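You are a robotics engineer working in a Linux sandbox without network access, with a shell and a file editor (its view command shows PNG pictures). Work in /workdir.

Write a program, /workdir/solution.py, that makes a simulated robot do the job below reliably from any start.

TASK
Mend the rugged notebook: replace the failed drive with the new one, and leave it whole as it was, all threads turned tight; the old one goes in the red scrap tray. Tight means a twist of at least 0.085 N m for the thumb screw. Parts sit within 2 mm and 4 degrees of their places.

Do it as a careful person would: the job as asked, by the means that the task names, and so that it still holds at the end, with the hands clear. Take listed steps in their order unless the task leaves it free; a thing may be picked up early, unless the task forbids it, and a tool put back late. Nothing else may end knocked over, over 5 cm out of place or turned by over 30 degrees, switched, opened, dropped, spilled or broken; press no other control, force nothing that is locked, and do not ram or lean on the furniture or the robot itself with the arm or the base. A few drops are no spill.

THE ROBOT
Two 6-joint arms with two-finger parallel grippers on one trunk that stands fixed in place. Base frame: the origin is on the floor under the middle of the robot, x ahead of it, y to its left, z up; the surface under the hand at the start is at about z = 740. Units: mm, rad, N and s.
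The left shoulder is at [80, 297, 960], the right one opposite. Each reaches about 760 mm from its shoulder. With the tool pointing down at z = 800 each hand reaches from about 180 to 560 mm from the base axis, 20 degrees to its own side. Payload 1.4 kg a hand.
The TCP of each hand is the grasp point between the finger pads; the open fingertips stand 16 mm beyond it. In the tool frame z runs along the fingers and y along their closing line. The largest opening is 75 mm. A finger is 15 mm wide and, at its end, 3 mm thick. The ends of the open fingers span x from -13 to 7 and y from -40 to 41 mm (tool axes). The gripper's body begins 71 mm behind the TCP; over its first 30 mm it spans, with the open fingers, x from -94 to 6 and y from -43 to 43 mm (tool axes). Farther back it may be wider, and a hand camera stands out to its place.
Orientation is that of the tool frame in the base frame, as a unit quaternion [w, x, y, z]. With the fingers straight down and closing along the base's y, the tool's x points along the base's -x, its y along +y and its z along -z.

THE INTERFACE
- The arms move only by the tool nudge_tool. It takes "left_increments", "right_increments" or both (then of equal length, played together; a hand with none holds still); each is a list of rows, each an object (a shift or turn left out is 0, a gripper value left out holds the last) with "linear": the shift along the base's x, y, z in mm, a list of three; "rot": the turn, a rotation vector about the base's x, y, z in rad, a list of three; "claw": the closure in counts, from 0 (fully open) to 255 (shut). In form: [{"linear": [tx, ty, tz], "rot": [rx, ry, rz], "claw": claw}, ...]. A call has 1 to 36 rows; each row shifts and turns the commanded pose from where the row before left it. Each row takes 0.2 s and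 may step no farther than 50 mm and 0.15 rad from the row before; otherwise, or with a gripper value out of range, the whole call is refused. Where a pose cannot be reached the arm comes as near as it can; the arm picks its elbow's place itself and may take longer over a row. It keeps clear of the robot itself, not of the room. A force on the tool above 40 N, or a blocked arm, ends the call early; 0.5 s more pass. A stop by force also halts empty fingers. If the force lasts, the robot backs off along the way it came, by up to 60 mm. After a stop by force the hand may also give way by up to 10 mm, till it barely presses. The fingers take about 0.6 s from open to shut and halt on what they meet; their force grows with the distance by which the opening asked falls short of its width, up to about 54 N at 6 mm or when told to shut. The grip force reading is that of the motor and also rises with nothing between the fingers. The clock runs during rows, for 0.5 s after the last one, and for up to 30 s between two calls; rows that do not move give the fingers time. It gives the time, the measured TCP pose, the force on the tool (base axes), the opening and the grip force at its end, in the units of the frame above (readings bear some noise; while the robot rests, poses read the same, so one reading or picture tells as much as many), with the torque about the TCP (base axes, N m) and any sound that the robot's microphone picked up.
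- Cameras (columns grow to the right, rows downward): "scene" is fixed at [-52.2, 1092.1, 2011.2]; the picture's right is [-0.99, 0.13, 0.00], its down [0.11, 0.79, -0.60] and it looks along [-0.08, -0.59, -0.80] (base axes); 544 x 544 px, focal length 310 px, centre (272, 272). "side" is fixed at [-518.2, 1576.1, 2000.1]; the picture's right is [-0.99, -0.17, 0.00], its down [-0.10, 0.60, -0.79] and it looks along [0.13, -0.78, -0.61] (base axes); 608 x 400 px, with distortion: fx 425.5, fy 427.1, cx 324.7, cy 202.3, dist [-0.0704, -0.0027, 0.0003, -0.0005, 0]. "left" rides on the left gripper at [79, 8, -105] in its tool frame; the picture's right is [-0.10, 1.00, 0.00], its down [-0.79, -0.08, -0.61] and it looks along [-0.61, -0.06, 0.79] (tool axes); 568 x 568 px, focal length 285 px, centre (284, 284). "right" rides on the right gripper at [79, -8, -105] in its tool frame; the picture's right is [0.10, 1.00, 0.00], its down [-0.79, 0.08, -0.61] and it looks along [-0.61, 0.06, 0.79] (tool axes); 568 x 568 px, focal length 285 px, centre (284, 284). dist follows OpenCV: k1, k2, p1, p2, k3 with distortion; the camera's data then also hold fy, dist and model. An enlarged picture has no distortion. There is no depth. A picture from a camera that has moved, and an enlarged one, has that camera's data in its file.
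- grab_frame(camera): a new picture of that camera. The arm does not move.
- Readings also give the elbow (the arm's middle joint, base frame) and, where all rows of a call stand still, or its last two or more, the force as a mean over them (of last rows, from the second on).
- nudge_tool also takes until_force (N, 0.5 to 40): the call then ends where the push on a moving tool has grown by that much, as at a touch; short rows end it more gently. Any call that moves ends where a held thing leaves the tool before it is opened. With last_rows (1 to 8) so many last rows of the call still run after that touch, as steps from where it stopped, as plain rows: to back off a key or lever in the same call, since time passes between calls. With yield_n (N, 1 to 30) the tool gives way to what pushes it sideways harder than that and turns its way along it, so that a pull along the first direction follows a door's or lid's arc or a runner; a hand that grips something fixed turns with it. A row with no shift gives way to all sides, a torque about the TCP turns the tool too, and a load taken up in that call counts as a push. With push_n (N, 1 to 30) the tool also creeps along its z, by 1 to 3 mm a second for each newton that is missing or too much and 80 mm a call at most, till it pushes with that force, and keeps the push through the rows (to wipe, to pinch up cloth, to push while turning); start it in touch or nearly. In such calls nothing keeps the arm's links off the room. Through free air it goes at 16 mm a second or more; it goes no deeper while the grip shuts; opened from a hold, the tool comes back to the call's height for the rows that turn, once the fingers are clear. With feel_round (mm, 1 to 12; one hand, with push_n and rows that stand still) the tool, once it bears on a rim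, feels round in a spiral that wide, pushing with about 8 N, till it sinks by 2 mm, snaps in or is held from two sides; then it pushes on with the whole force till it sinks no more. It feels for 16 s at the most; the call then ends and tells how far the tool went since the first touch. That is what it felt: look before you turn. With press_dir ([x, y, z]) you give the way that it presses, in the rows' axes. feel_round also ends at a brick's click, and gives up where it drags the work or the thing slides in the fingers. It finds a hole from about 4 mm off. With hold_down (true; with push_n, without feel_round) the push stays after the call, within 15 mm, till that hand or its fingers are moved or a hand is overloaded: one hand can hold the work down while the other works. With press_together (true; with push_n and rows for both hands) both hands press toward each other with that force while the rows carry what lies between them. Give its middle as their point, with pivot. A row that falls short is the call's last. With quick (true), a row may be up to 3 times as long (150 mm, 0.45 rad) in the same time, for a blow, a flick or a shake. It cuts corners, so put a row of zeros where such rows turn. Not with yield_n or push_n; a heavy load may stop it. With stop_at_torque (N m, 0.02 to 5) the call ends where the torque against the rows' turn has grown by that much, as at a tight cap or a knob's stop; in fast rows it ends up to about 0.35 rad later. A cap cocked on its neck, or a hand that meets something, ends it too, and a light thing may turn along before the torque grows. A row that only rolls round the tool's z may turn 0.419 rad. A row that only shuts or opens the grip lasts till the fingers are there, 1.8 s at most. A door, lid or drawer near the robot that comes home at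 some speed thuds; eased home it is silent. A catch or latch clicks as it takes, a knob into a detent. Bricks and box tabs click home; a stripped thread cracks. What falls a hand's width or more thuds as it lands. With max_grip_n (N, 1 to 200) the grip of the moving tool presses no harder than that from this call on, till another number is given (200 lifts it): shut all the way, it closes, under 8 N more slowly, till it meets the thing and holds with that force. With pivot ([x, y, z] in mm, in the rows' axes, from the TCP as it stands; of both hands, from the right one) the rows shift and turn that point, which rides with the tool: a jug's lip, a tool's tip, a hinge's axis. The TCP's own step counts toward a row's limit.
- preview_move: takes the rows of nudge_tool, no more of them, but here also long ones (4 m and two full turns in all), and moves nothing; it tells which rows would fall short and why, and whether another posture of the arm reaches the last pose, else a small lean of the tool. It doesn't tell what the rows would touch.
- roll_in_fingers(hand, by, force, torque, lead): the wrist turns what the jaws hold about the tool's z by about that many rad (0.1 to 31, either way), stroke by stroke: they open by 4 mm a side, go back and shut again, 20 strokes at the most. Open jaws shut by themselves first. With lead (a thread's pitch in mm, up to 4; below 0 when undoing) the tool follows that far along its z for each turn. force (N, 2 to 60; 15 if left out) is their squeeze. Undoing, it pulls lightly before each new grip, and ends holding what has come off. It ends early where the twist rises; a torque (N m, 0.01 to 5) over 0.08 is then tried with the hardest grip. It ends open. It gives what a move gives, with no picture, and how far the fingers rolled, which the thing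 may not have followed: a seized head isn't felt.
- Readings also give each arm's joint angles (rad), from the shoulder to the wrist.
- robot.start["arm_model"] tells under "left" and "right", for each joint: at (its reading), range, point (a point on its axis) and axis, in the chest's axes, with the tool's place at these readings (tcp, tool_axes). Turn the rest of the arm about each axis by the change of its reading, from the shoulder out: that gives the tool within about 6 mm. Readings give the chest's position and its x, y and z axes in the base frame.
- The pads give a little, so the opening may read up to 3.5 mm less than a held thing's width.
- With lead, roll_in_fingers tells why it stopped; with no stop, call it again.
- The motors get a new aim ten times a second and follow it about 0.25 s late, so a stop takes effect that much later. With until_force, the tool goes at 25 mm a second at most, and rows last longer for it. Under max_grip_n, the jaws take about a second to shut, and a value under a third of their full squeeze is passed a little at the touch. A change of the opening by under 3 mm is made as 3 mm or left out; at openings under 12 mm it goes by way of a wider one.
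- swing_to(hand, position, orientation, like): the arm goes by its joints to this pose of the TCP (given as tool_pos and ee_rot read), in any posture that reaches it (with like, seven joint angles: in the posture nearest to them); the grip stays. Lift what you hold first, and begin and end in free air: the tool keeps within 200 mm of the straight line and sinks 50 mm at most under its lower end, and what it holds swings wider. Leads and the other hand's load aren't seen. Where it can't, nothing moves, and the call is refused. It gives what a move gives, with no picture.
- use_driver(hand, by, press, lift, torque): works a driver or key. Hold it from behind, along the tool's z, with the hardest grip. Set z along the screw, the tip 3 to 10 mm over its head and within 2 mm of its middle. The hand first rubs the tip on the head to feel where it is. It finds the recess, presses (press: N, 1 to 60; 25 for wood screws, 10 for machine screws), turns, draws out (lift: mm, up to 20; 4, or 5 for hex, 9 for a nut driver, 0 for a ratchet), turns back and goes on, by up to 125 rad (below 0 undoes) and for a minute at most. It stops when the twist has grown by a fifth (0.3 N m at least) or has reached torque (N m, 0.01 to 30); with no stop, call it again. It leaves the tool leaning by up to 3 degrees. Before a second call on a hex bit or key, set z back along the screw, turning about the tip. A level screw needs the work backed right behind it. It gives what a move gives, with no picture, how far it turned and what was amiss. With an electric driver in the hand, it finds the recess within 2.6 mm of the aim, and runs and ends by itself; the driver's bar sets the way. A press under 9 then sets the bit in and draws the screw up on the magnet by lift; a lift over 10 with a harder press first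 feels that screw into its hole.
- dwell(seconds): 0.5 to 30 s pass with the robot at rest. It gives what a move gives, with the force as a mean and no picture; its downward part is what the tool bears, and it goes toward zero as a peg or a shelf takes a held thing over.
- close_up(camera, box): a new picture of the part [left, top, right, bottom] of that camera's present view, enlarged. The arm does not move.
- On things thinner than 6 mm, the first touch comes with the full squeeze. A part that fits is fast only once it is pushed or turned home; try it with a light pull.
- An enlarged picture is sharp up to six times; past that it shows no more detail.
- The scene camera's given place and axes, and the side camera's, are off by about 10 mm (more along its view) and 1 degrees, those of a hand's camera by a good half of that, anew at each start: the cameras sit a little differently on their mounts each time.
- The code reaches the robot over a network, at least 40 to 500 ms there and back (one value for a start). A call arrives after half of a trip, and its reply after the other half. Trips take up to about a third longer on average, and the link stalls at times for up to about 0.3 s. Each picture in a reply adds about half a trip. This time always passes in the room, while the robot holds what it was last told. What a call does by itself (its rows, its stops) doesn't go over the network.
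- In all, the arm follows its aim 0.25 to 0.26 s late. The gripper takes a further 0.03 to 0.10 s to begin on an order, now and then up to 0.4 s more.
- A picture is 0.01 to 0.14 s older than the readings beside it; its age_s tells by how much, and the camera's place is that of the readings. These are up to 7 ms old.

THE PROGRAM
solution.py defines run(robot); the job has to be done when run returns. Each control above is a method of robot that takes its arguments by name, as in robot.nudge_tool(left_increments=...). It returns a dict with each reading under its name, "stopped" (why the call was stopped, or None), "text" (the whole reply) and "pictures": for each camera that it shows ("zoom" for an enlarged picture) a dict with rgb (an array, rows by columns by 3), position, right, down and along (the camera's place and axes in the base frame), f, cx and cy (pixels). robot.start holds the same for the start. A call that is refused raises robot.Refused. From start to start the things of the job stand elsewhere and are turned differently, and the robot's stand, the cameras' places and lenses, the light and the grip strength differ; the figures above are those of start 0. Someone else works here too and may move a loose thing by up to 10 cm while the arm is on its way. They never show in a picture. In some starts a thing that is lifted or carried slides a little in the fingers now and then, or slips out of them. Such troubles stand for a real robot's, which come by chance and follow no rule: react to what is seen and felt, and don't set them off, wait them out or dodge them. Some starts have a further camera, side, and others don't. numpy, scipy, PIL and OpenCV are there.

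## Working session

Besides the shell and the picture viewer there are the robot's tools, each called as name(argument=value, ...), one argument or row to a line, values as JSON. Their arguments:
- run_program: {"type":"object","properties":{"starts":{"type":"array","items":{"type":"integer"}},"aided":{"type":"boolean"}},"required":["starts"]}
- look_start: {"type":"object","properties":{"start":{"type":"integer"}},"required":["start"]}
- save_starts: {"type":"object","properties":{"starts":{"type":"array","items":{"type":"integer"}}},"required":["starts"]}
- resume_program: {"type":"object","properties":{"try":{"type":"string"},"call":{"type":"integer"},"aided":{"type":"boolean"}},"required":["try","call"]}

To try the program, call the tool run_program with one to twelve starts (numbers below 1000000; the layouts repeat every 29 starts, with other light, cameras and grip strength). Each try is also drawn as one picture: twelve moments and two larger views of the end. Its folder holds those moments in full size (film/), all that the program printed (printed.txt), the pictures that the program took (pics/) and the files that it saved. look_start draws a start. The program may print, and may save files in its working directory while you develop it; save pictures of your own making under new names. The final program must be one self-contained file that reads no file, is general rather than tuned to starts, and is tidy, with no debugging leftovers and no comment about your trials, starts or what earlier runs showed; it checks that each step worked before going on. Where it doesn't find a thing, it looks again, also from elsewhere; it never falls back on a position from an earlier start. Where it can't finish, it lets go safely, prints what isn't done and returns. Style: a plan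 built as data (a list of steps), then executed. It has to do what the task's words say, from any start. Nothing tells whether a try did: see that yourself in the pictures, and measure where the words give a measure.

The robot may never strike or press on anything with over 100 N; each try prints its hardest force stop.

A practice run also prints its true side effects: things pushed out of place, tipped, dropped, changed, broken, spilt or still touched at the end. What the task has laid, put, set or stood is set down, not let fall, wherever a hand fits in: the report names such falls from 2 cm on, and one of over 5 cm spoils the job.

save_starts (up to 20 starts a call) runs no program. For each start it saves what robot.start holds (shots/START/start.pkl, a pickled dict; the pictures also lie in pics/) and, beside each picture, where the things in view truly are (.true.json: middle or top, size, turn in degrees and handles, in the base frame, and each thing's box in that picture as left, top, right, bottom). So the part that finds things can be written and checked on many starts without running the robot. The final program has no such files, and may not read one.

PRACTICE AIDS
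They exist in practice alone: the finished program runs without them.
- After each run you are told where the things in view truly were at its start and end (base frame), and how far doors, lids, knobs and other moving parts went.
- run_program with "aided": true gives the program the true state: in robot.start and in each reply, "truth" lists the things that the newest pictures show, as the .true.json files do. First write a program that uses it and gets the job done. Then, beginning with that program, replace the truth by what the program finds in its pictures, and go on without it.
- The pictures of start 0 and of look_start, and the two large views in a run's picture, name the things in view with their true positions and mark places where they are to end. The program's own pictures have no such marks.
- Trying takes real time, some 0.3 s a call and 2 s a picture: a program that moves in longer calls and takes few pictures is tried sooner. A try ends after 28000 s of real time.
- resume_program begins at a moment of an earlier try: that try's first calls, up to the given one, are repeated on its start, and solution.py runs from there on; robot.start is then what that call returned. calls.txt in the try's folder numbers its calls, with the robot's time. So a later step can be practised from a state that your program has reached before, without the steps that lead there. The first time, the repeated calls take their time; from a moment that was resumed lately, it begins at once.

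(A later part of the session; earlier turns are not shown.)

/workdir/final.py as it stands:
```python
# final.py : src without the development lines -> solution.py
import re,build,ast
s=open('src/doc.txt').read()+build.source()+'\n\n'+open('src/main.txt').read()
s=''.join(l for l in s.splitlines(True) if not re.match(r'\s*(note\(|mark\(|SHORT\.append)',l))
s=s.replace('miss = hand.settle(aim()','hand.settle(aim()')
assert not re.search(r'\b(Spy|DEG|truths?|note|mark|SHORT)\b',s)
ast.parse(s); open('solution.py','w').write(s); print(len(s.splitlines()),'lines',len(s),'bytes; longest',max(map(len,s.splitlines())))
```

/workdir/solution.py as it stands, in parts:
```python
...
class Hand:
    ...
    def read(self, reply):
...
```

```bash
cd /workdir && python final.py && wc solution.py && python -c "import ast;ast.parse(open('solution.py').read())" && sed -n 1,120p solution.py
```

```text
1567 lines 82100 bytes; longest 120
 1567 10461 82100 solution.py
"""Replaces the failed drive of the rugged notebook.

PLAN, at the end, lists the steps. The arms' readings are some millimetres and degrees off, so every step is guided
by the hand cameras: models of the things are fitted to each picture, and one filter keeps track both of where the
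things lie and of how far the readings are off. A step that fails its checks is tried anew after a fresh look.
"""
import re
from functools import cached_property
from itertools import islice, product, takewhile
from typing import NamedTuple

import cv2
import numpy as np
from numpy.linalg import inv, norm
from scipy import fft
from scipy.linalg import block_diag
from scipy.ndimage import map_coordinates
from scipy.optimize import least_squares
from scipy.spatial.transform import Rotation


# ---------------------------------------------------------------- poses (4 x 4 matrices; mm and rad)

def pose(position=(0, 0, 0), turn=(0, 0, 0)):
    T = np.eye(4)
    T[:3, :3] = cv2.Rodrigues(np.array(turn, float))[0]
    T[:3, 3] = position
    return T


def placed(x, y, z, yaw=0.0):
    return pose((x, y, z), (0, 0, yaw))


def yaw_of(T):
    return np.arctan2(T[1, 0] - T[0, 1], T[0, 0] + T[1, 1])


def apply(T, points):
    return np.asarray(points, float) @ T[:3, :3].T + T[:3, 3]


def gap(A, B):
    """The shift and the turn, in the base's axes, that lead from pose B to pose A."""
    return np.r_[A[:3, 3] - B[:3, 3], Rotation.from_matrix(A[:3, :3] @ B[:3, :3].T).as_rotvec()]


def moved(T, step):
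    """Pose T shifted, and turned about its own origin, in the base's axes."""
    step = np.r_[step, np.zeros(6 - len(step))]
    return pose(T[:3, 3] + step[:3], step[3:]) @ pose(-T[:3, 3]) @ T


def raised(T, height):
    return moved(T, (0, 0, height))


def stepped(T, step):
    """Pose T shifted and turned in its own axes."""
    return T @ pose(step[:3], step[3:])


def pointing(position, yaw, tilt):
    """A tool pose: fingers down, then tilted about their closing line away from the camera, then turned by yaw."""
    return placed(*position, yaw) @ pose(turn=(0, np.pi - tilt, 0))


def eased(count):
    """Shares of a way, one for each row, that begin and end gently."""
    t = np.arange(1, count + 1) / count
    return t * t * (3 - 2 * t)


def grid(cells, height=0):
    """A level square of points that have these values for x and for y."""
    return np.dstack([*np.meshgrid(cells, cells), np.full((len(cells),) * 2, height)])


def carried(T):
    """The step, in its own axes, of a frame that rides at pose T on another, for each step of that other."""
    back = T[:3, :3].T
    return np.block([[back, -back @ np.cross(np.eye(3), T[:3, 3])], [0 * back, back]])


# ---------------------------------------------------------------- the things, as boxes

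BENCH = 740.0
MAT, ALLOY, DARK, BLACK = (70, 107, 140), (125, 130, 138), (58, 60, 60), (40, 42, 43)
WHITE, CREAM, YELLOW, WOOD, RED = (200, 200, 198), (212, 202, 158), (215, 185, 45), (150, 120, 88), (165, 45, 42)
STEEL, BEIGE, BRASS, COPPER = (200, 190, 172), (150, 138, 125), (180, 145, 75), (185, 105, 62)
BOARD, GREEN, BLUE = (56, 78, 105), (52, 108, 64), (58, 108, 180)
SOFT, SHARP, BLUNT, ROUND = range(4)     # which edges of a box show: none, all, the level ones, those of a cylinder
SIDES = (1, -1)
HOLES = {"left screw": -40, "right screw": 0, "inner screw": 40}      # where along the block each screw waits


def box(x, y, z, colour, edges=SHARP):
    """A number for x or y stands for plus and minus it; one for z for a flat label."""
    x, y = (span if np.ndim(span) else (-span, span) for span in (x, y))
    return [*sorted(x), *sorted(y), *(z if np.ndim(z) else (z, z + 0.002)), *colour, edges]


def disc(x, y, radius, z, colour):
    return box((x - radius, x + radius), (y - radius, y + radius), z, colour, ROUND)


def frame(inner, outer, *rest):
    """Four walls between two rectangles, each given by its half sides."""
    return [wall for s in SIDES for wall in (box(outer[0], (s * inner[1], s * outer[1]), *rest),
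                                             box((s * inner[0], s * outer[0]), inner[1], *rest))]


def corners(inner, outer, begin, z, colour):
    """Four angles between two rectangles."""
    return [wall for a, b in product(SIDES, SIDES) for wall in (
        box((a * begin[0], a * outer[0]), (b * inner[1], b * outer[1]), z, colour),
        box((a * inner[0], a * outer[0]), (b * begin[1], b * inner[1]), z, colour))]


def shifted(boxes, offset):
```

run_program(
  starts=[63,64,68,73,80,81,83,85,58,62,100,78],
)

```text
start 63: the program ran to its end; ended at 2120 s after 832 calls; force stops 0; side effects: none; picture: runs/049_start63/film.png
truly, at the start (base frame, mm): service cover middle [461.0, 165.0, 789.0], turned -90.0 degrees; drive middle [295.0, -132.0, 750.0], turned 125.0 degrees; clip-in battery middle [373.0, 165.0, 782.0], turned -90.0 degrees; thumb screw middle [511.0, 253.0, 786.0], turned -90.0 degrees; thumb screw middle [511.0, 77.0, 786.0], turned -90.0 degrees; red scrap tray top [585.0, -131.0, 744.0], turned -91.0 degrees; screw block middle [410.0, -100.0, 748.0], turned -90.0 degrees; cooler clip middle [329.0, -365.0, 762.0], turned -90.0 degrees; steel thumb nut middle [281.0, -365.0, 757.0], turned 90.0 degrees; white precision screwdriver middle [280.0, 695.0, 747.0], turned -178.0 degrees; red scrap tray middle [585.0, -131.0, 752.0], turned -91.0 degrees; blue precision screwdriver middle [322.0, 695.0, 747.0], turned 4.0 degrees; rugged notebook middle [435.0, 165.0, 771.0], turned -90.0 degrees; red precision screwdriver middle [372.0, 695.0, 747.0], turned 4.0 degrees; cooler clip middle [329.0, -410.0, 762.0], turned -90.0 degrees; yellow precision screwdriver middle [421.0, 695.0, 747.0], turned 2.0 degrees
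truly, at the end (base frame, mm): service cover middle [462.0, 165.0, 789.0], turned -90.0 degrees; drive middle [461.0, 105.0, 771.0], turned -90.0 degrees; clip-in battery middle [373.0, 165.0, 782.0], turned -90.0 degrees; thumb screw middle [511.0, 77.0, 786.0], turned 148.0 degrees; failed drive middle [574.0, -144.0, 754.0], turned -91.0 degrees; red scrap tray top [585.0, -131.0, 744.0], turned -91.0 degrees; cooler clip middle [329.0, -410.0, 762.0], turned -90.0 degrees; cooler clip middle [329.0, -365.0, 762.0], turned -90.0 degrees; beeper middle [329.0, -455.0, 754.0], turned -90.0 degrees; steel thumb nut middle [281.0, -411.0, 757.0], turned 90.0 degrees; steel thumb nut middle [281.0, -457.0, 757.0], turned 90.0 degrees; steel thumb nut middle [281.0, -365.0, 757.0], turned 90.0 degrees; parts block middle [305.0, -435.0, 746.0], turned -90.0 degrees; steel thumb nut middle [281.0, -503.0, 757.0], turned 90.0 degrees; mainboard middle [485.0, -445.0, 769.0], turned -90.0 degrees; processor pad middle [300.0, -585.0, 746.0], turned -90.0 degrees
The notebook is mended.

start 64: the program ran to its end; ended at 2072 s after 802 calls; force stops 0; side effects: none; picture: runs/049_start64/film.png
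truly, at the start (base frame, mm): service cover middle [461.0, 165.0, 789.0], turned -90.0 degrees; drive middle [299.0, -145.0, 750.0], turned 43.0 degrees; clip-in battery middle [373.0, 165.0, 782.0], turned -90.0 degrees; thumb screw middle [511.0, 253.0, 786.0], turned -90.0 degrees; thumb screw middle [511.0, 77.0, 786.0], turned -90.0 degrees; red scrap tray top [515.0, -141.0, 744.0], turned -90.0 degrees; rugged notebook middle [435.0, 165.0, 771.0], turned -90.0 degrees; screw block middle [410.0, -100.0, 748.0], turned -90.0 degrees; red scrap tray middle [515.0, -141.0, 752.0], turned -90.0 degrees; notebook leaflet middle [687.0, 177.0, 873.0], turned -91.0 degrees; cooler clip middle [329.0, -365.0, 762.0], turned -90.0 degrees; steel thumb nut middle [281.0, -365.0, 757.0], turned 90.0 degrees; cooler clip middle [329.0, -410.0, 762.0], turned -90.0 degrees; steel thumb nut middle [281.0, -411.0, 757.0], turned 90.0 degrees; parts block middle [305.0, -435.0, 746.0], turned -90.0 degrees
truly, at the end (base frame, mm): service cover middle [461.0, 165.0, 789.0], turned -90.0 degrees; drive middle [461.0, 105.0, 771.0], turned -90.0 degrees; clip-in battery middle [373.0, 165.0, 782.0], turned -90.0 degrees; thumb screw middle [511.0, 77.0, 786.0], turned 121.0 degrees; failed drive middle [498.0, -154.0, 754.0], turned -90.0 degrees; red scrap tray top [515.0, -141.0, 744.0], turned -90.0 degrees; cooler clip middle [329.0, -410.0, 762.0], turned -90.0 degrees; cooler clip middle [329.0, -365.0, 762.0], turned -90.0 degrees; steel thumb nut middle [281.0, -411.0, 757.0], turned 90.0 degrees; beeper middle [329.0, -455.0, 754.0], turned -90.0 degrees; steel thumb nut middle [281.0, -365.0, 757.0], turned 90.0 degrees; steel thumb nut middle [281.0,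 -457.0, 757.0], turned 90.0 degrees; parts block middle [305.0, -435.0, 746.0], turned -90.0 degrees; steel thumb nut middle [281.0, -503.0, 757.0], turned 90.0 degrees; mainboard middle [485.0, -445.0, 769.0], turned -90.0 degrees; board rest middle [485.0, -445.0, 747.0], turned -90.0 degrees
I don't see the cover where it should be
The notebook is mended.

start 68: the program ran to its end; ended at 2195 s after 886 calls; force stops 0; side effects: none; picture: runs/049_start68/film.png
truly, at the start (base frame, mm): service cover middle [461.0, 165.0, 789.0], turned -90.0 degrees; drive middle [294.0, -178.0, 750.0], turned 24.0 degrees; clip-in battery middle [373.0, 165.0, 782.0], turned -90.0 degrees; thumb screw middle [511.0, 253.0, 786.0], turned -90.0 degrees; red scrap tray top [564.0, -108.0, 744.0], turned -93.0 degrees; rugged notebook middle [435.0, 165.0, 771.0], turned -90.0 degrees; screw block middle [410.0, -100.0, 748.0], turned -90.0 degrees; steel thumb nut middle [281.0, -365.0, 757.0], turned 90.0 degrees; cooler clip middle [329.0, -365.0, 762.0], turned -90.0 degrees; notebook leaflet middle [688.0, 203.0, 873.0], turned -90.0 degrees; red scrap tray middle [564.0, -108.0, 752.0], turned -93.0 degrees; cooler clip middle [329.0, -410.0, 762.0], turned -90.0 degrees; parts block middle [305.0, -435.0, 746.0], turned -90.0 degrees; steel thumb nut middle [281.0, -457.0, 757.0], turned 90.0 degrees
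truly, at the end (base frame, mm): service cover middle [461.0, 166.0, 789.0], turned -90.0 degrees; drive middle [461.0, 105.0, 771.0], turned -90.0 degrees; clip-in battery middle [373.0, 165.0, 782.0], turned -90.0 degrees; thumb screw middle [511.0, 78.0, 786.0], turned 146.0 degrees; failed drive middle [547.0, -123.0, 754.0], turned -94.0 degrees; red scrap tray top [564.0, -108.0, 744.0], turned -93.0 degrees; cooler clip middle [329.0, -410.0, 762.0], turned -90.0 degrees; steel thumb nut middle [281.0, -411.0, 757.0], turned 90.0 degrees; cooler clip middle [329.0, -365.0, 762.0], turned -90.0 degrees; beeper middle [329.0, -455.0, 754.0], turned -90.0 degrees; steel thumb nut middle [281.0, -457.0, 757.0], turned 90.0 degrees; steel thumb nut middle [281.0, -365.0, 757.0], turned 90.0 degrees; parts block middle [305.0, -435.0, 746.0], turned -90.0 degrees; steel thumb nut middle [281.0, -503.0, 757.0], turned 90.0 degrees; processor pad middle [300.0, -585.0, 746.0], turned -90.0 degrees; mainboard middle [485.0, -445.0, 769.0], turned -90.0 degrees
The notebook is mended.

start 73: the program ran to its end; ended at 2551 s after 879 calls; force stops 0; side effects: none; picture: runs/049_start73/film.png
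truly, at the start (base frame, mm): service cover middle [511.0, 215.0, 789.0], turned -90.0 degrees; drive middle [348.0, -54.0, 750.0], turned -130.0 degrees; clip-in battery middle [423.0, 215.0, 782.0], turned -90.0 degrees; thumb screw middle [561.0, 303.0, 786.0], turned -90.0 degrees; thumb screw middle [561.0, 127.0, 786.0], turned -90.0 degrees; red scrap tray top [577.0, -106.0, 744.0], turned -86.0 degrees; rugged notebook middle [485.0, 215.0, 771.0], turned -90.0 degrees; screw block middle [460.0, -50.0, 748.0], turned -90.0 degrees; steel thumb nut middle [331.0, -315.0, 757.0], turned 90.0 degrees; cooler clip middle [379.0, -315.0, 762.0], turned -90.0 degrees; steel thumb nut middle [331.0, -361.0, 757.0], turned 90.0 degrees; red scrap tray middle [577.0, -106.0, 752.0], turned -86.0 degrees; cooler clip middle [379.0, -360.0, 762.0], turned -90.0 degrees; parts block middle [355.0, -385.0, 746.0], turned -90.0 degrees; steel thumb nut middle [331.0, -407.0, 757.0], turned 90.0 degrees; notebook leaflet middle [735.0, 240.0, 873.0], turned -91.0 degrees
truly, at the end (base frame, mm): service cover middle [510.0, 216.0, 789.0], turned -90.0 degrees; drive middle [511.0, 155.0, 771.0], turned -90.0 degrees; clip-in battery middle [423.0, 215.0, 782.0], turned -90.0 degrees; thumb screw middle [561.0, 127.0, 786.0], turned 171.0 degrees; failed drive middle [568.0, -122.0, 754.0], turned -84.0 degrees; red scrap tray top [577.0, -106.0, 744.0], turned -86.0 degrees; steel thumb nut middle [331.0, -407.0, 757.0], turned 90.0 degrees; steel thumb nut middle [331.0, -453.0, 757.0], turned 90.0 degrees; steel thumb nut middle [331.0, -361.0, 757.0], turned 90.0 degrees; beeper middle [379.0, -405.0, 754.0], turned -90.0 degrees; cooler clip middle [379.0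, -360.0, 762.0], turned -90.0 degrees; parts block middle [355.0, -385.0, 746.0], turned -90.0 degrees; steel thumb nut middle [331.0, -315.0, 757.0], turned 90.0 degrees; cooler clip middle [379.0, -315.0, 762.0], turned -90.0 degrees; processor pad middle [350.0, -535.0, 746.0], turned -90.0 degrees; finned cooler middle [340.0, -650.0, 758.0], turned -86.0 degrees
stopped in row 15 (left hand): the held thing left the tool; the commanded pose is now the measured one
stopped in row 21 (left hand): the held thing left the tool; the commanded pose is now the measured one
stopped in row 20 (left hand): the held thing left the tool; the commanded pose is now the measured one
stopped in row 17 (left hand): the held thing left the tool; the commanded pose is now the measured one
The notebook is mended.

start 80: the program ran to its end; ended at 1596 s after 618 calls; force stops 0; side effects: none; picture: runs/049_start80/film.png
truly, at the start (base frame, mm): service cover middle [461.0, 165.0, 789.0], turned -90.0 degrees; drive middle [302.0, -78.0, 750.0], turned -25.0 degrees; clip-in battery middle [373.0, 165.0, 782.0], turned -90.0 degrees; thumb screw middle [511.0, 253.0, 786.0], turned -90.0 degrees; thumb screw middle [511.0, 77.0, 786.0], turned -90.0 degrees; red scrap tray top [560.0, -120.0, 744.0], turned -93.0 degrees; rugged notebook middle [435.0, 165.0, 771.0], turned -90.0 degrees; screw block middle [410.0, -100.0, 748.0], turned -90.0 degrees; steel thumb nut middle [281.0, -365.0, 757.0], turned 90.0 degrees; red scrap tray middle [560.0, -120.0, 752.0], turned -93.0 degrees; cooler clip middle [329.0, -365.0, 762.0], turned -90.0 degrees; notebook leaflet middle [676.0, 188.0, 873.0], turned -91.0 degrees; steel thumb nut middle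 [281.0, -411.0, 757.0], turned 90.0 degrees; cooler clip middle [329.0, -410.0, 762.0], turned -90.0 degrees; parts block middle [305.0, -435.0, 746.0], turned -90.0 degrees
truly, at the end (base frame, mm): steel caddy middle [461.0, 119.0, 771.0], turned -91.0 degrees; service cover middle [374.0, 507.0, 746.0], turned 0.0 degrees; drive middle [461.0, 105.0, 771.0], turned -90.0 degrees; clip-in battery middle [352.0, 389.0, 754.0], turned 0.0 degrees; thumb screw middle [493.0, 162.0, 772.0], turned -58.0 degrees; thumb screw middle [410.0, -60.0, 756.0], turned -156.0 degrees; thumb screw middle [410.0, -100.0, 756.0], turned -91.0 degrees; failed drive middle [546.0, -136.0, 754.0], turned -93.0 degrees; red scrap tray top [560.0, -120.0, 744.0], turned -93.0 degrees; cooler clip middle [329.0, -410.0, 762.0], turned -90.0 degrees; cooler clip middle [329.0, -365.0, 762.0], turned -90.0 degrees; steel thumb nut middle [281.0, -411.0, 757.0], turned 90.0 degrees; beeper middle [329.0, -455.0, 754.0], turned -90.0 degrees; steel thumb nut middle [281.0, -457.0, 757.0], turned 90.0 degrees; steel thumb nut middle [281.0, -365.0, 757.0], turned 90.0 degrees; parts block middle [305.0, -435.0, 746.0], turned -90.0 degrees
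the inner screw doesn't sit right
I don't see the inner screw where it should be
I don't see the inner screw where it should be
I don't see the inner screw where it should be
I don't see the inner screw where it should be
I don't see the inner screw where it should be
the fingers have missed the inner screw
I don't see the inner screw where it should be
Not done: fit the caddy's screw and tighten it; fit the cover; fit the cover's left screw and tighten it; fit the cover's right screw and tighten it; fit the battery; see that the failed drive is still in the tray

start 81: the program ran to its end; ended at 2182 s after 823 calls; force stops 0; side effects: none; picture: runs/049_start81/film.png
truly, at the start (base frame, mm): service cover middle [461.0, 165.0, 789.0], turned -90.0 degrees; drive middle [306.0, -73.0, 750.0], turned 133.0 degrees; clip-in battery middle [373.0, 165.0, 782.0], turned -90.0 degrees; thumb screw middle [511.0, 253.0, 786.0], turned -90.0 degrees; red scrap tray top [567.0, -140.0, 744.0], turned -89.0 degrees; rugged notebook middle [435.0, 165.0, 771.0], turned -90.0 degrees; screw block middle [410.0, -100.0, 748.0], turned -90.0 degrees; steel thumb nut middle [281.0, -365.0, 757.0], turned 90.0 degrees; cooler clip middle [329.0, -365.0, 762.0], turned -90.0 degrees; red scrap tray middle [567.0, -140.0, 752.0], turned -89.0 degrees; notebook leaflet middle [684.0, 165.0, 873.0], turned -90.0 degrees; cooler clip middle [329.0, -410.0, 762.0], turned -90.0 degrees; parts block middle [305.0, -435.0, 746.0], turned -90.0 degrees
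truly, at the end (base frame, mm): service cover middle [460.0, 165.0, 789.0], turned -90.0 degrees; drive middle [460.0, 105.0, 771.0], turned -90.0 degrees; clip-in battery middle [372.0, 165.0, 782.0], turned -90.0 degrees; thumb screw middle [510.0, 78.0, 786.0], turned 165.0 degrees; failed drive middle [550.0, -156.0, 754.0], turned -89.0 degrees; red scrap tray top [567.0, -140.0, 744.0], turned -89.0 degrees; cooler clip middle [329.0, -410.0, 762.0], turned -90.0 degrees; steel thumb nut middle [281.0, -411.0, 757.0], turned 90.0 degrees; beeper middle [329.0, -455.0, 754.0], turned -90.0 degrees; cooler clip middle [329.0, -365.0, 762.0], turned -90.0 degrees; steel thumb nut middle [281.0, -457.0, 757.0], turned 90.0 degrees; steel thumb nut middle [281.0, -365.0, 757.0], turned 90.0 degrees; parts block middle [305.0, -435.0, 746.0], turned -90.0 degrees; steel thumb nut middle [281.0, -503.0, 757.0], turned 90.0 degrees; processor pad middle [300.0, -585.0, 746.0], turned -90.0 degrees; mainboard middle [485.0, -445.0, 769.0], turned -90.0 degrees
stopped in row 21 (left hand): the held thing left the tool; the commanded pose is now the measured one
The notebook is mended.

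start 83: the program ran to its end; ended at 2198 s after 912 calls; force stops 0; side effects: none; picture: runs/049_start83/film.png
truly, at the start (base frame, mm): service cover middle [511.0, 115.0, 789.0], turned -90.0 degrees; drive middle [360.0, -158.0, 750.0], turned -99.0 degrees; clip-in battery middle [423.0, 115.0, 782.0], turned -90.0 degrees; thumb screw middle [561.0, 203.0, 786.0], turned -90.0 degrees; thumb screw middle [561.0, 27.0, 786.0], turned -90.0 degrees; red scrap tray top [565.0, -200.0, 744.0], turned -98.0 degrees; screw block middle [460.0, -150.0, 748.0], turned -90.0 degrees; rugged notebook middle [485.0, 115.0, 771.0], turned -90.0 degrees; red scrap tray middle [565.0, -200.0, 752.0], turned -98.0 degrees; steel thumb nut middle [331.0, -415.0, 757.0], turned 90.0 degrees; cooler clip middle [379.0, -415.0, 762.0], turned -90.0 degrees; steel thumb nut middle [331.0, -461.0, 757.0], turned 90.0 degrees; cooler clip middle [379.0, -460.0, 762.0], turned -90.0 degrees; parts block middle [355.0, -485.0, 746.0], turned -90.0 degrees
truly, at the end (base frame, mm): service cover middle [511.0, 115.0, 789.0], turned -90.0 degrees; drive middle [511.0, 55.0, 771.0], turned -90.0 degrees; clip-in battery middle [423.0, 115.0, 782.0], turned -90.0 degrees; thumb screw middle [560.0, 26.0, 786.0], turned 40.0 degrees; failed drive middle [568.0, -200.0, 754.0], turned -99.0 degrees; red scrap tray top [565.0, -200.0, 744.0], turned -98.0 degrees; steel thumb nut middle [331.0, -415.0, 757.0], turned 90.0 degrees; cooler clip middle [379.0, -415.0, 762.0], turned -90.0 degrees; cooler clip middle [379.0, -460.0, 762.0], turned -90.0 degrees; steel thumb nut middle [331.0, -461.0, 757.0], turned 90.0 degrees; steel thumb nut middle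 [331.0, -507.0, 757.0], turned 90.0 degrees; parts block middle [355.0, -485.0, 746.0], turned -90.0 degrees; beeper middle [379.0, -505.0, 754.0], turned -90.0 degrees; steel thumb nut middle [331.0, -553.0, 757.0], turned 90.0 degrees; white precision screwdriver middle [330.0, 645.0, 747.0], turned -178.0 degrees; blue precision screwdriver middle [372.0, 645.0, 747.0], turned 4.0 degrees
The notebook is mended.

start 85: the program ran to its end; ended at 2239 s after 879 calls; force stops 0; side effects: none; picture: runs/049_start85/film.png
truly, at the start (base frame, mm): service cover middle [461.0, 165.0, 789.0], turned -90.0 degrees; drive middle [297.0, -69.0, 750.0], turned 143.0 degrees; clip-in battery middle [373.0, 165.0, 782.0], turned -90.0 degrees; thumb screw middle [511.0, 253.0, 786.0], turned -90.0 degrees; thumb screw middle [511.0, 77.0, 786.0], turned -90.0 degrees; red scrap tray top [509.0, -157.0, 744.0], turned -84.0 degrees; screw block middle [410.0, -100.0, 748.0], turned -90.0 degrees; rugged notebook middle [435.0, 165.0, 771.0], turned -90.0 degrees; red scrap tray middle [509.0, -157.0, 752.0], turned -84.0 degrees; steel thumb nut middle [281.0, -365.0, 757.0], turned 90.0 degrees; cooler clip middle [329.0, -365.0, 762.0], turned -90.0 degrees; notebook leaflet middle [690.0, 177.0, 873.0], turned -91.0 degrees; parts block middle [305.0, -435.0, 746.0], turned -90.0 degrees
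truly, at the end (base frame, mm): service cover middle [461.0, 165.0, 789.0], turned -90.0 degrees; drive middle [461.0, 105.0, 771.0], turned -90.0 degrees; clip-in battery middle [373.0, 165.0, 783.0], turned -90.0 degrees; thumb screw middle [511.0, 77.0, 786.0], turned 169.0 degrees; failed drive middle [497.0, -172.0, 754.0], turned -84.0 degrees; red scrap tray top [509.0, -157.0, 744.0], turned -84.0 degrees; cooler clip middle [329.0, -410.0, 762.0], turned -90.0 degrees; cooler clip middle [329.0, -365.0, 762.0], turned -90.0 degrees; steel thumb nut middle [281.0, -411.0, 757.0], turned 90.0 degrees; beeper middle [329.0, -455.0, 754.0], turned -90.0 degrees; steel thumb nut middle [281.0, -457.0, 757.0], turned 90.0 degrees; steel thumb nut middle [281.0, -365.0, 757.0], turned 90.0 degrees; parts block middle [305.0, -435.0, 746.0], turned -90.0 degrees; steel thumb nut middle [281.0, -503.0, 757.0], turned 90.0 degrees; mainboard middle [485.0, -445.0, 769.0], turned -90.0 degrees; board rest middle [485.0, -445.0, 747.0], turned -90.0 degrees
The notebook is mended.

start 58: the program ran to its end; ended at 2533 s after 962 calls; force stops 0; side effects: none; picture: runs/049_start58/film.png
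truly, at the start (base frame, mm): service cover middle [561.0, 215.0, 789.0], turned -90.0 degrees; drive middle [396.0, -91.0, 750.0], turned -44.0 degrees; clip-in battery middle [473.0, 215.0, 782.0], turned -90.0 degrees; thumb screw middle [611.0, 303.0, 786.0], turned -90.0 degrees; thumb screw middle [611.0, 127.0, 786.0], turned -90.0 degrees; red scrap tray top [639.0, -67.0, 744.0], turned -78.0 degrees; screw block middle [510.0, -50.0, 748.0], turned -90.0 degrees; steel thumb nut middle [381.0, -315.0, 757.0], turned 90.0 degrees; cooler clip middle [429.0, -315.0, 762.0], turned -90.0 degrees; rugged notebook middle [535.0, 215.0, 771.0], turned -90.0 degrees; steel thumb nut middle [381.0, -361.0, 757.0], turned 90.0 degrees; cooler clip middle [429.0, -360.0, 762.0], turned -90.0 degrees; parts block middle [405.0, -385.0, 746.0], turned -90.0 degrees; steel thumb nut middle [381.0, -407.0, 757.0], turned 90.0 degrees; beeper middle [429.0, -405.0, 754.0], turned -90.0 degrees; red scrap tray middle [639.0, -67.0, 752.0], turned -78.0 degrees
truly, at the end (base frame, mm): service cover middle [562.0, 215.0, 789.0], turned -90.0 degrees; drive middle [562.0, 155.0, 771.0], turned -90.0 degrees; clip-in battery middle [474.0, 215.0, 782.0], turned -90.0 degrees; thumb screw middle [612.0, 127.0, 786.0], turned 127.0 degrees; failed drive middle [630.0, -84.0, 754.0], turned -77.0 degrees; red scrap tray top [639.0, -67.0, 744.0], turned -78.0 degrees; steel thumb nut middle [381.0, -407.0, 757.0], turned 90.0 degrees; steel thumb nut middle [381.0, -453.0, 757.0], turned 90.0 degrees; steel thumb nut middle [381.0, -361.0, 757.0], turned 90.0 degrees; beeper middle [429.0, -405.0, 754.0], turned -90.0 degrees; cooler clip middle [429.0, -360.0, 762.0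], turned -90.0 degrees; parts block middle [405.0, -385.0, 746.0], turned -90.0 degrees; steel thumb nut middle [381.0, -315.0, 757.0], turned 90.0 degrees; cooler clip middle [429.0, -315.0, 762.0], turned -90.0 degrees; processor pad middle [400.0, -535.0, 746.0], turned -90.0 degrees; finned cooler middle [390.0, -650.0, 758.0], turned -86.0 degrees
the cover doesn't sit right
I don't see the battery where it should be
The notebook is mended.

start 62: the program ran to its end; ended at 1052 s after 455 calls; force stops 0; side effects: none; picture: runs/049_start62/film.png
truly, at the start (base frame, mm): service cover middle [561.0, 215.0, 789.0], turned -90.0 degrees; drive middle [376.0, -40.0, 750.0], turned 77.0 degrees; clip-in battery middle [473.0, 215.0, 782.0], turned -90.0 degrees; thumb screw middle [611.0, 303.0, 786.0], turned -90.0 degrees; thumb screw middle [611.0, 127.0, 786.0], turned -90.0 degrees; red scrap tray top [732.0, -59.0, 744.0], turned -87.0 degrees; rugged notebook middle [535.0, 215.0, 771.0], turned -90.0 degrees; screw block middle [510.0, -50.0, 748.0], turned -90.0 degrees; steel thumb nut middle [381.0, -315.0, 757.0], turned 90.0 degrees; cooler clip middle [429.0, -315.0, 762.0], turned -90.0 degrees; steel thumb nut middle [381.0, -361.0, 757.0], turned 90.0 degrees; cooler clip middle [429.0, -360.0, 762.0], turned -90.0 degrees; parts block middle [405.0, -385.0, 746.0], turned -90.0 degrees; steel thumb nut middle [381.0, -407.0, 757.0], turned 90.0 degrees; beeper middle [429.0, -405.0, 754.0], turned -90.0 degrees; mainboard middle [585.0, -395.0, 769.0], turned -90.0 degrees
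truly, at the end (base frame, mm): service cover middle [560.0, 214.0, 789.0], turned -90.0 degrees; drive middle [376.0, -40.0, 750.0], turned 77.0 degrees; clip-in battery middle [442.0, 463.0, 754.0], turned 0.0 degrees; thumb screw middle [509.0, -11.0, 756.0], turned -109.0 degrees; thumb screw middle [510.0, -50.0, 756.0], turned -119.0 degrees; red scrap tray top [732.0, -59.0, 744.0], turned -87.0 degrees; steel thumb nut middle [381.0, -407.0, 757.0], turned 90.0 degrees; steel thumb nut middle [381.0, -453.0, 757.0], turned 90.0 degrees; steel thumb nut middle [381.0, -361.0, 757.0], turned 90.0 degrees; beeper middle [429.0, -405.0, 754.0], turned -90.0 degrees; cooler clip middle [429.0, -360.0, 762.0], turned -90.0 degrees; parts block middle [405.0, -385.0, 746.0], turned -90.0 degrees; steel thumb nut middle [381.0, -315.0, 757.0], turned 90.0 degrees; cooler clip middle [429.0, -315.0, 762.0], turned -90.0 degrees; processor pad middle [400.0, -535.0, 746.0], turned -90.0 degrees; finned cooler middle [390.0, -650.0, 758.0], turned -86.0 degrees
stopped in row 23 (left hand): the held thing left the tool; the commanded pose is now the measured one
the fingers have missed the left screw
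the fingers have missed the right screw
I find no way for the cover
I find no way for the cover
I find no way for the cover
I find no way for the cover
I find no way for the cover
I find no way for the cover
I find no way for the cover
I find no way for the cover
Not done: take off the cover; undo the caddy's screw; put the caddy's screw in the block; take off the caddy and lay it on the cover; find the new drive; find the scrap tray; put the failed drive in the tray; fit the new drive; fit the caddy; fit the caddy's screw and tighten it; fit the cover; fit the cover's left screw and tighten it; fit the cover's right screw and tighten it; fit the battery; see that the failed drive is still in the tray

start 100: the program ran to its end; ended at 2124 s after 788 calls; force stops 0; side effects: none; picture: runs/049_start100/film.png
truly, at the start (base frame, mm): service cover middle [411.0, 215.0, 789.0], turned -90.0 degrees; drive middle [237.0, -125.0, 750.0], turned 110.0 degrees; clip-in battery middle [323.0, 215.0, 782.0], turned -90.0 degrees; thumb screw middle [461.0, 303.0, 786.0], turned -90.0 degrees; thumb screw middle [461.0, 127.0, 786.0], turned -90.0 degrees; red scrap tray top [474.0, -65.0, 744.0], turned -86.0 degrees; rugged notebook middle [385.0, 215.0, 771.0], turned -90.0 degrees; screw block middle [360.0, -50.0, 748.0], turned -90.0 degrees; red scrap tray middle [474.0, -65.0, 752.0], turned -86.0 degrees; notebook leaflet middle [616.0, 317.0, 873.0], turned -90.0 degrees; cooler clip middle [279.0, -315.0, 762.0], turned -90.0 degrees; steel thumb nut middle [231.0, -315.0, 757.0], turned 90.0 degrees; parts block middle [255.0, -385.0, 746.0], turned -90.0 degrees; mainboard middle [435.0, -395.0, 769.0], turned -90.0 degrees
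truly, at the end (base frame, mm): service cover middle [411.0, 215.0, 789.0], turned -90.0 degrees; drive middle [410.0, 155.0, 771.0], turned -90.0 degrees; clip-in battery middle [322.0, 215.0, 782.0], turned -90.0 degrees; thumb screw middle [460.0, 127.0, 786.0], turned 171.0 degrees; failed drive middle [484.0, -49.0, 754.0], turned -85.0 degrees; red scrap tray top [474.0, -65.0, 744.0], turned -86.0 degrees; beeper middle [279.0, -405.0, 754.0], turned -90.0 degrees; cooler clip middle [279.0, -360.0, 762.0], turned -90.0 degrees; steel thumb nut middle [231.0, -407.0, 757.0], turned 90.0 degrees; steel thumb nut middle [231.0, -453.0, 757.0], turned 90.0 degrees; parts block middle [255.0, -385.0, 746.0], turned -90.0 degrees; steel thumb nut middle [231.0, -361.0, 757.0], turned 90.0 degrees; cooler clip middle [279.0, -315.0, 762.0], turned -90.0 degrees; steel thumb nut middle [231.0, -315.0, 757.0], turned 90.0 degrees; mainboard middle [435.0, -395.0, 769.0], turned -90.0 degrees; processor pad middle [250.0, -535.0, 746.0], turned -90.0 degrees
I don't see the new drive where it should be
The notebook is mended.

start 78: the program ran to its end; ended at 2374 s after 944 calls; force stops 0; side effects: none; picture: runs/049_start78/film.png
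truly, at the start (base frame, mm): service cover middle [511.0, 115.0, 789.0], turned -90.0 degrees; drive middle [352.0, -198.0, 750.0], turned 106.0 degrees; clip-in battery middle [423.0, 115.0, 782.0], turned -90.0 degrees; thumb screw middle [561.0, 203.0, 786.0], turned -90.0 degrees; thumb screw middle [561.0, 27.0, 786.0], turned -90.0 degrees; red scrap tray top [624.0, -175.0, 744.0], turned -76.0 degrees; screw block middle [460.0, -150.0, 748.0], turned -90.0 degrees; white precision screwdriver middle [330.0, 645.0, 747.0], turned -178.0 degrees; blue precision screwdriver middle [372.0, 645.0, 747.0], turned 4.0 degrees; red precision screwdriver middle [422.0, 645.0, 747.0], turned 4.0 degrees; steel thumb nut middle [331.0, -415.0, 757.0], turned 90.0 degrees; cooler clip middle [379.0, -415.0, 762.0], turned -90.0 degrees; yellow precision screwdriver middle [471.0, 645.0, 747.0], turned 2.0 degrees; steel thumb nut middle [331.0, -461.0, 757.0], turned 90.0 degrees; cooler clip middle [379.0, -460.0, 762.0], turned -90.0 degrees; green precision screwdriver middle [319.0, 780.0, 747.0], turned -5.0 degrees
truly, at the end (base frame, mm): service cover middle [511.0, 115.0, 789.0], turned -90.0 degrees; drive middle [510.0, 55.0, 771.0], turned -90.0 degrees; clip-in battery middle [423.0, 115.0, 782.0], turned -90.0 degrees; thumb screw middle [560.0, 27.0, 786.0], turned 75.0 degrees; failed drive middle [625.0, -176.0, 754.0], turned -76.0 degrees; red scrap tray top [624.0, -175.0, 744.0], turned -76.0 degrees; steel thumb nut middle [331.0, -415.0, 757.0], turned 90.0 degrees; cooler clip middle [379.0, -415.0, 762.0], turned -90.0 degrees; steel thumb nut middle [331.0, -461.0, 757.0], turned 90.0 degrees; cooler clip middle [379.0, -460.0,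 762.0], turned -90.0 degrees; steel thumb nut middle [331.0, -507.0, 757.0], turned 90.0 degrees; parts block middle [355.0, -485.0, 746.0], turned -90.0 degrees; beeper middle [379.0, -505.0, 754.0], turned -90.0 degrees; steel thumb nut middle [331.0, -553.0, 757.0], turned 90.0 degrees; white precision screwdriver middle [330.0, 645.0, 747.0], turned -178.0 degrees; blue precision screwdriver middle [372.0, 645.0, 747.0], turned 4.0 degrees
I don't see the left screw where it should be
The notebook is mended.
```

```bash
cd /workdir && ls runs/049_start80 runs/049_start62 && ls runs/049_start80/pics | wc -l && tail -90 runs/049_start80/calls.txt | cut -c1-220
```

```text
runs/049_start62:
calls.txt
film
film.png
pics
printed.txt
solution.py

runs/049_start80:
calls.txt
film
film.png
pics
printed.txt
solution.py
302
529 1398.8 s grab_frame
530 1401.1 s nudge_tool
531 1403.5 s nudge_tool
532 1405.7 s nudge_tool
533 1407.6 s nudge_tool
534 1410.7 s nudge_tool
535 1410.9 s grab_frame
536 1413.8 s nudge_tool
537 1414.1 s grab_frame
538 1416.2 s nudge_tool
539 1418.1 s nudge_tool
540 1420.6 s nudge_tool
541 1420.8 s grab_frame
542 1423.5 s nudge_tool
543 1423.8 s grab_frame
544 1425.8 s nudge_tool
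545 1427.2 s nudge_tool
546 1428.6 s nudge_tool
547 1430.0 s nudge_tool
548 1431.3 s nudge_tool
549 1433.2 s nudge_tool
550 1435.4 s nudge_tool
551 1435.6 s grab_frame
552 1437.6 s nudge_tool
553 1439.2 s nudge_tool
554 1440.9 s nudge_tool
555 1443.7 s nudge_tool
556 1443.9 s grab_frame
557 1447.6 s nudge_tool
558 1448.7 s nudge_tool
559 1451.3 s nudge_tool
560 1451.6 s grab_frame
561 1463.0 s nudge_tool
562 1465.3 s nudge_tool
563 1465.6 s grab_frame
564 1469.6 s nudge_tool
565 1469.9 s grab_frame
566 1473.5 s nudge_tool
567 1473.7 s grab_frame
568 1477.0 s nudge_tool
569 1478.2 s nudge_tool
570 1479.7 s nudge_tool
571 1481.5 s nudge_tool
572 1484.0 s nudge_tool
573 1485.2 s nudge_tool
574 1489.2 s nudge_tool
575 1489.4 s grab_frame
576 1500.2 s nudge_tool
577 1502.6 s nudge_tool
578 1502.8 s grab_frame
579 1506.8 s nudge_tool
580 1507.0 s grab_frame
581 1511.1 s nudge_tool
582 1511.4 s grab_frame
583 1515.5 s nudge_tool
584 1516.6 s nudge_tool
585 1518.2 s nudge_tool
586 1519.9 s nudge_tool
587 1522.5 s nudge_tool
588 1523.8 s nudge_tool
589 1527.7 s nudge_tool
590 1528.0 s grab_frame
591 1537.2 s nudge_tool
592 1539.6 s nudge_tool
593 1539.8 s grab_frame
594 1543.0 s nudge_tool
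595 1543.3 s grab_frame
596 1546.7 s nudge_tool
597 1546.9 s grab_frame
598 1550.5 s nudge_tool
599 1553.1 s nudge_tool
600 1559.7 s nudge_tool
601 1560.9 s nudge_tool
602 1562.2 s nudge_tool
603 1563.8 s nudge_tool
604 1565.5 s nudge_tool
605 1568.3 s nudge_tool
606 1569.4 s nudge_tool
607 1572.5 s nudge_tool
608 1574.8 s nudge_tool
609 1575.1 s grab_frame
610 1579.2 s nudge_tool
611 1579.5 s grab_frame
612 1583.1 s nudge_tool
613 1583.3 s grab_frame
614 1586.4 s nudge_tool
615 1588.0 s nudge_tool
616 1589.7 s nudge_tool
617 1592.1 s nudge_tool
618 1596.1 s nudge_tool
```

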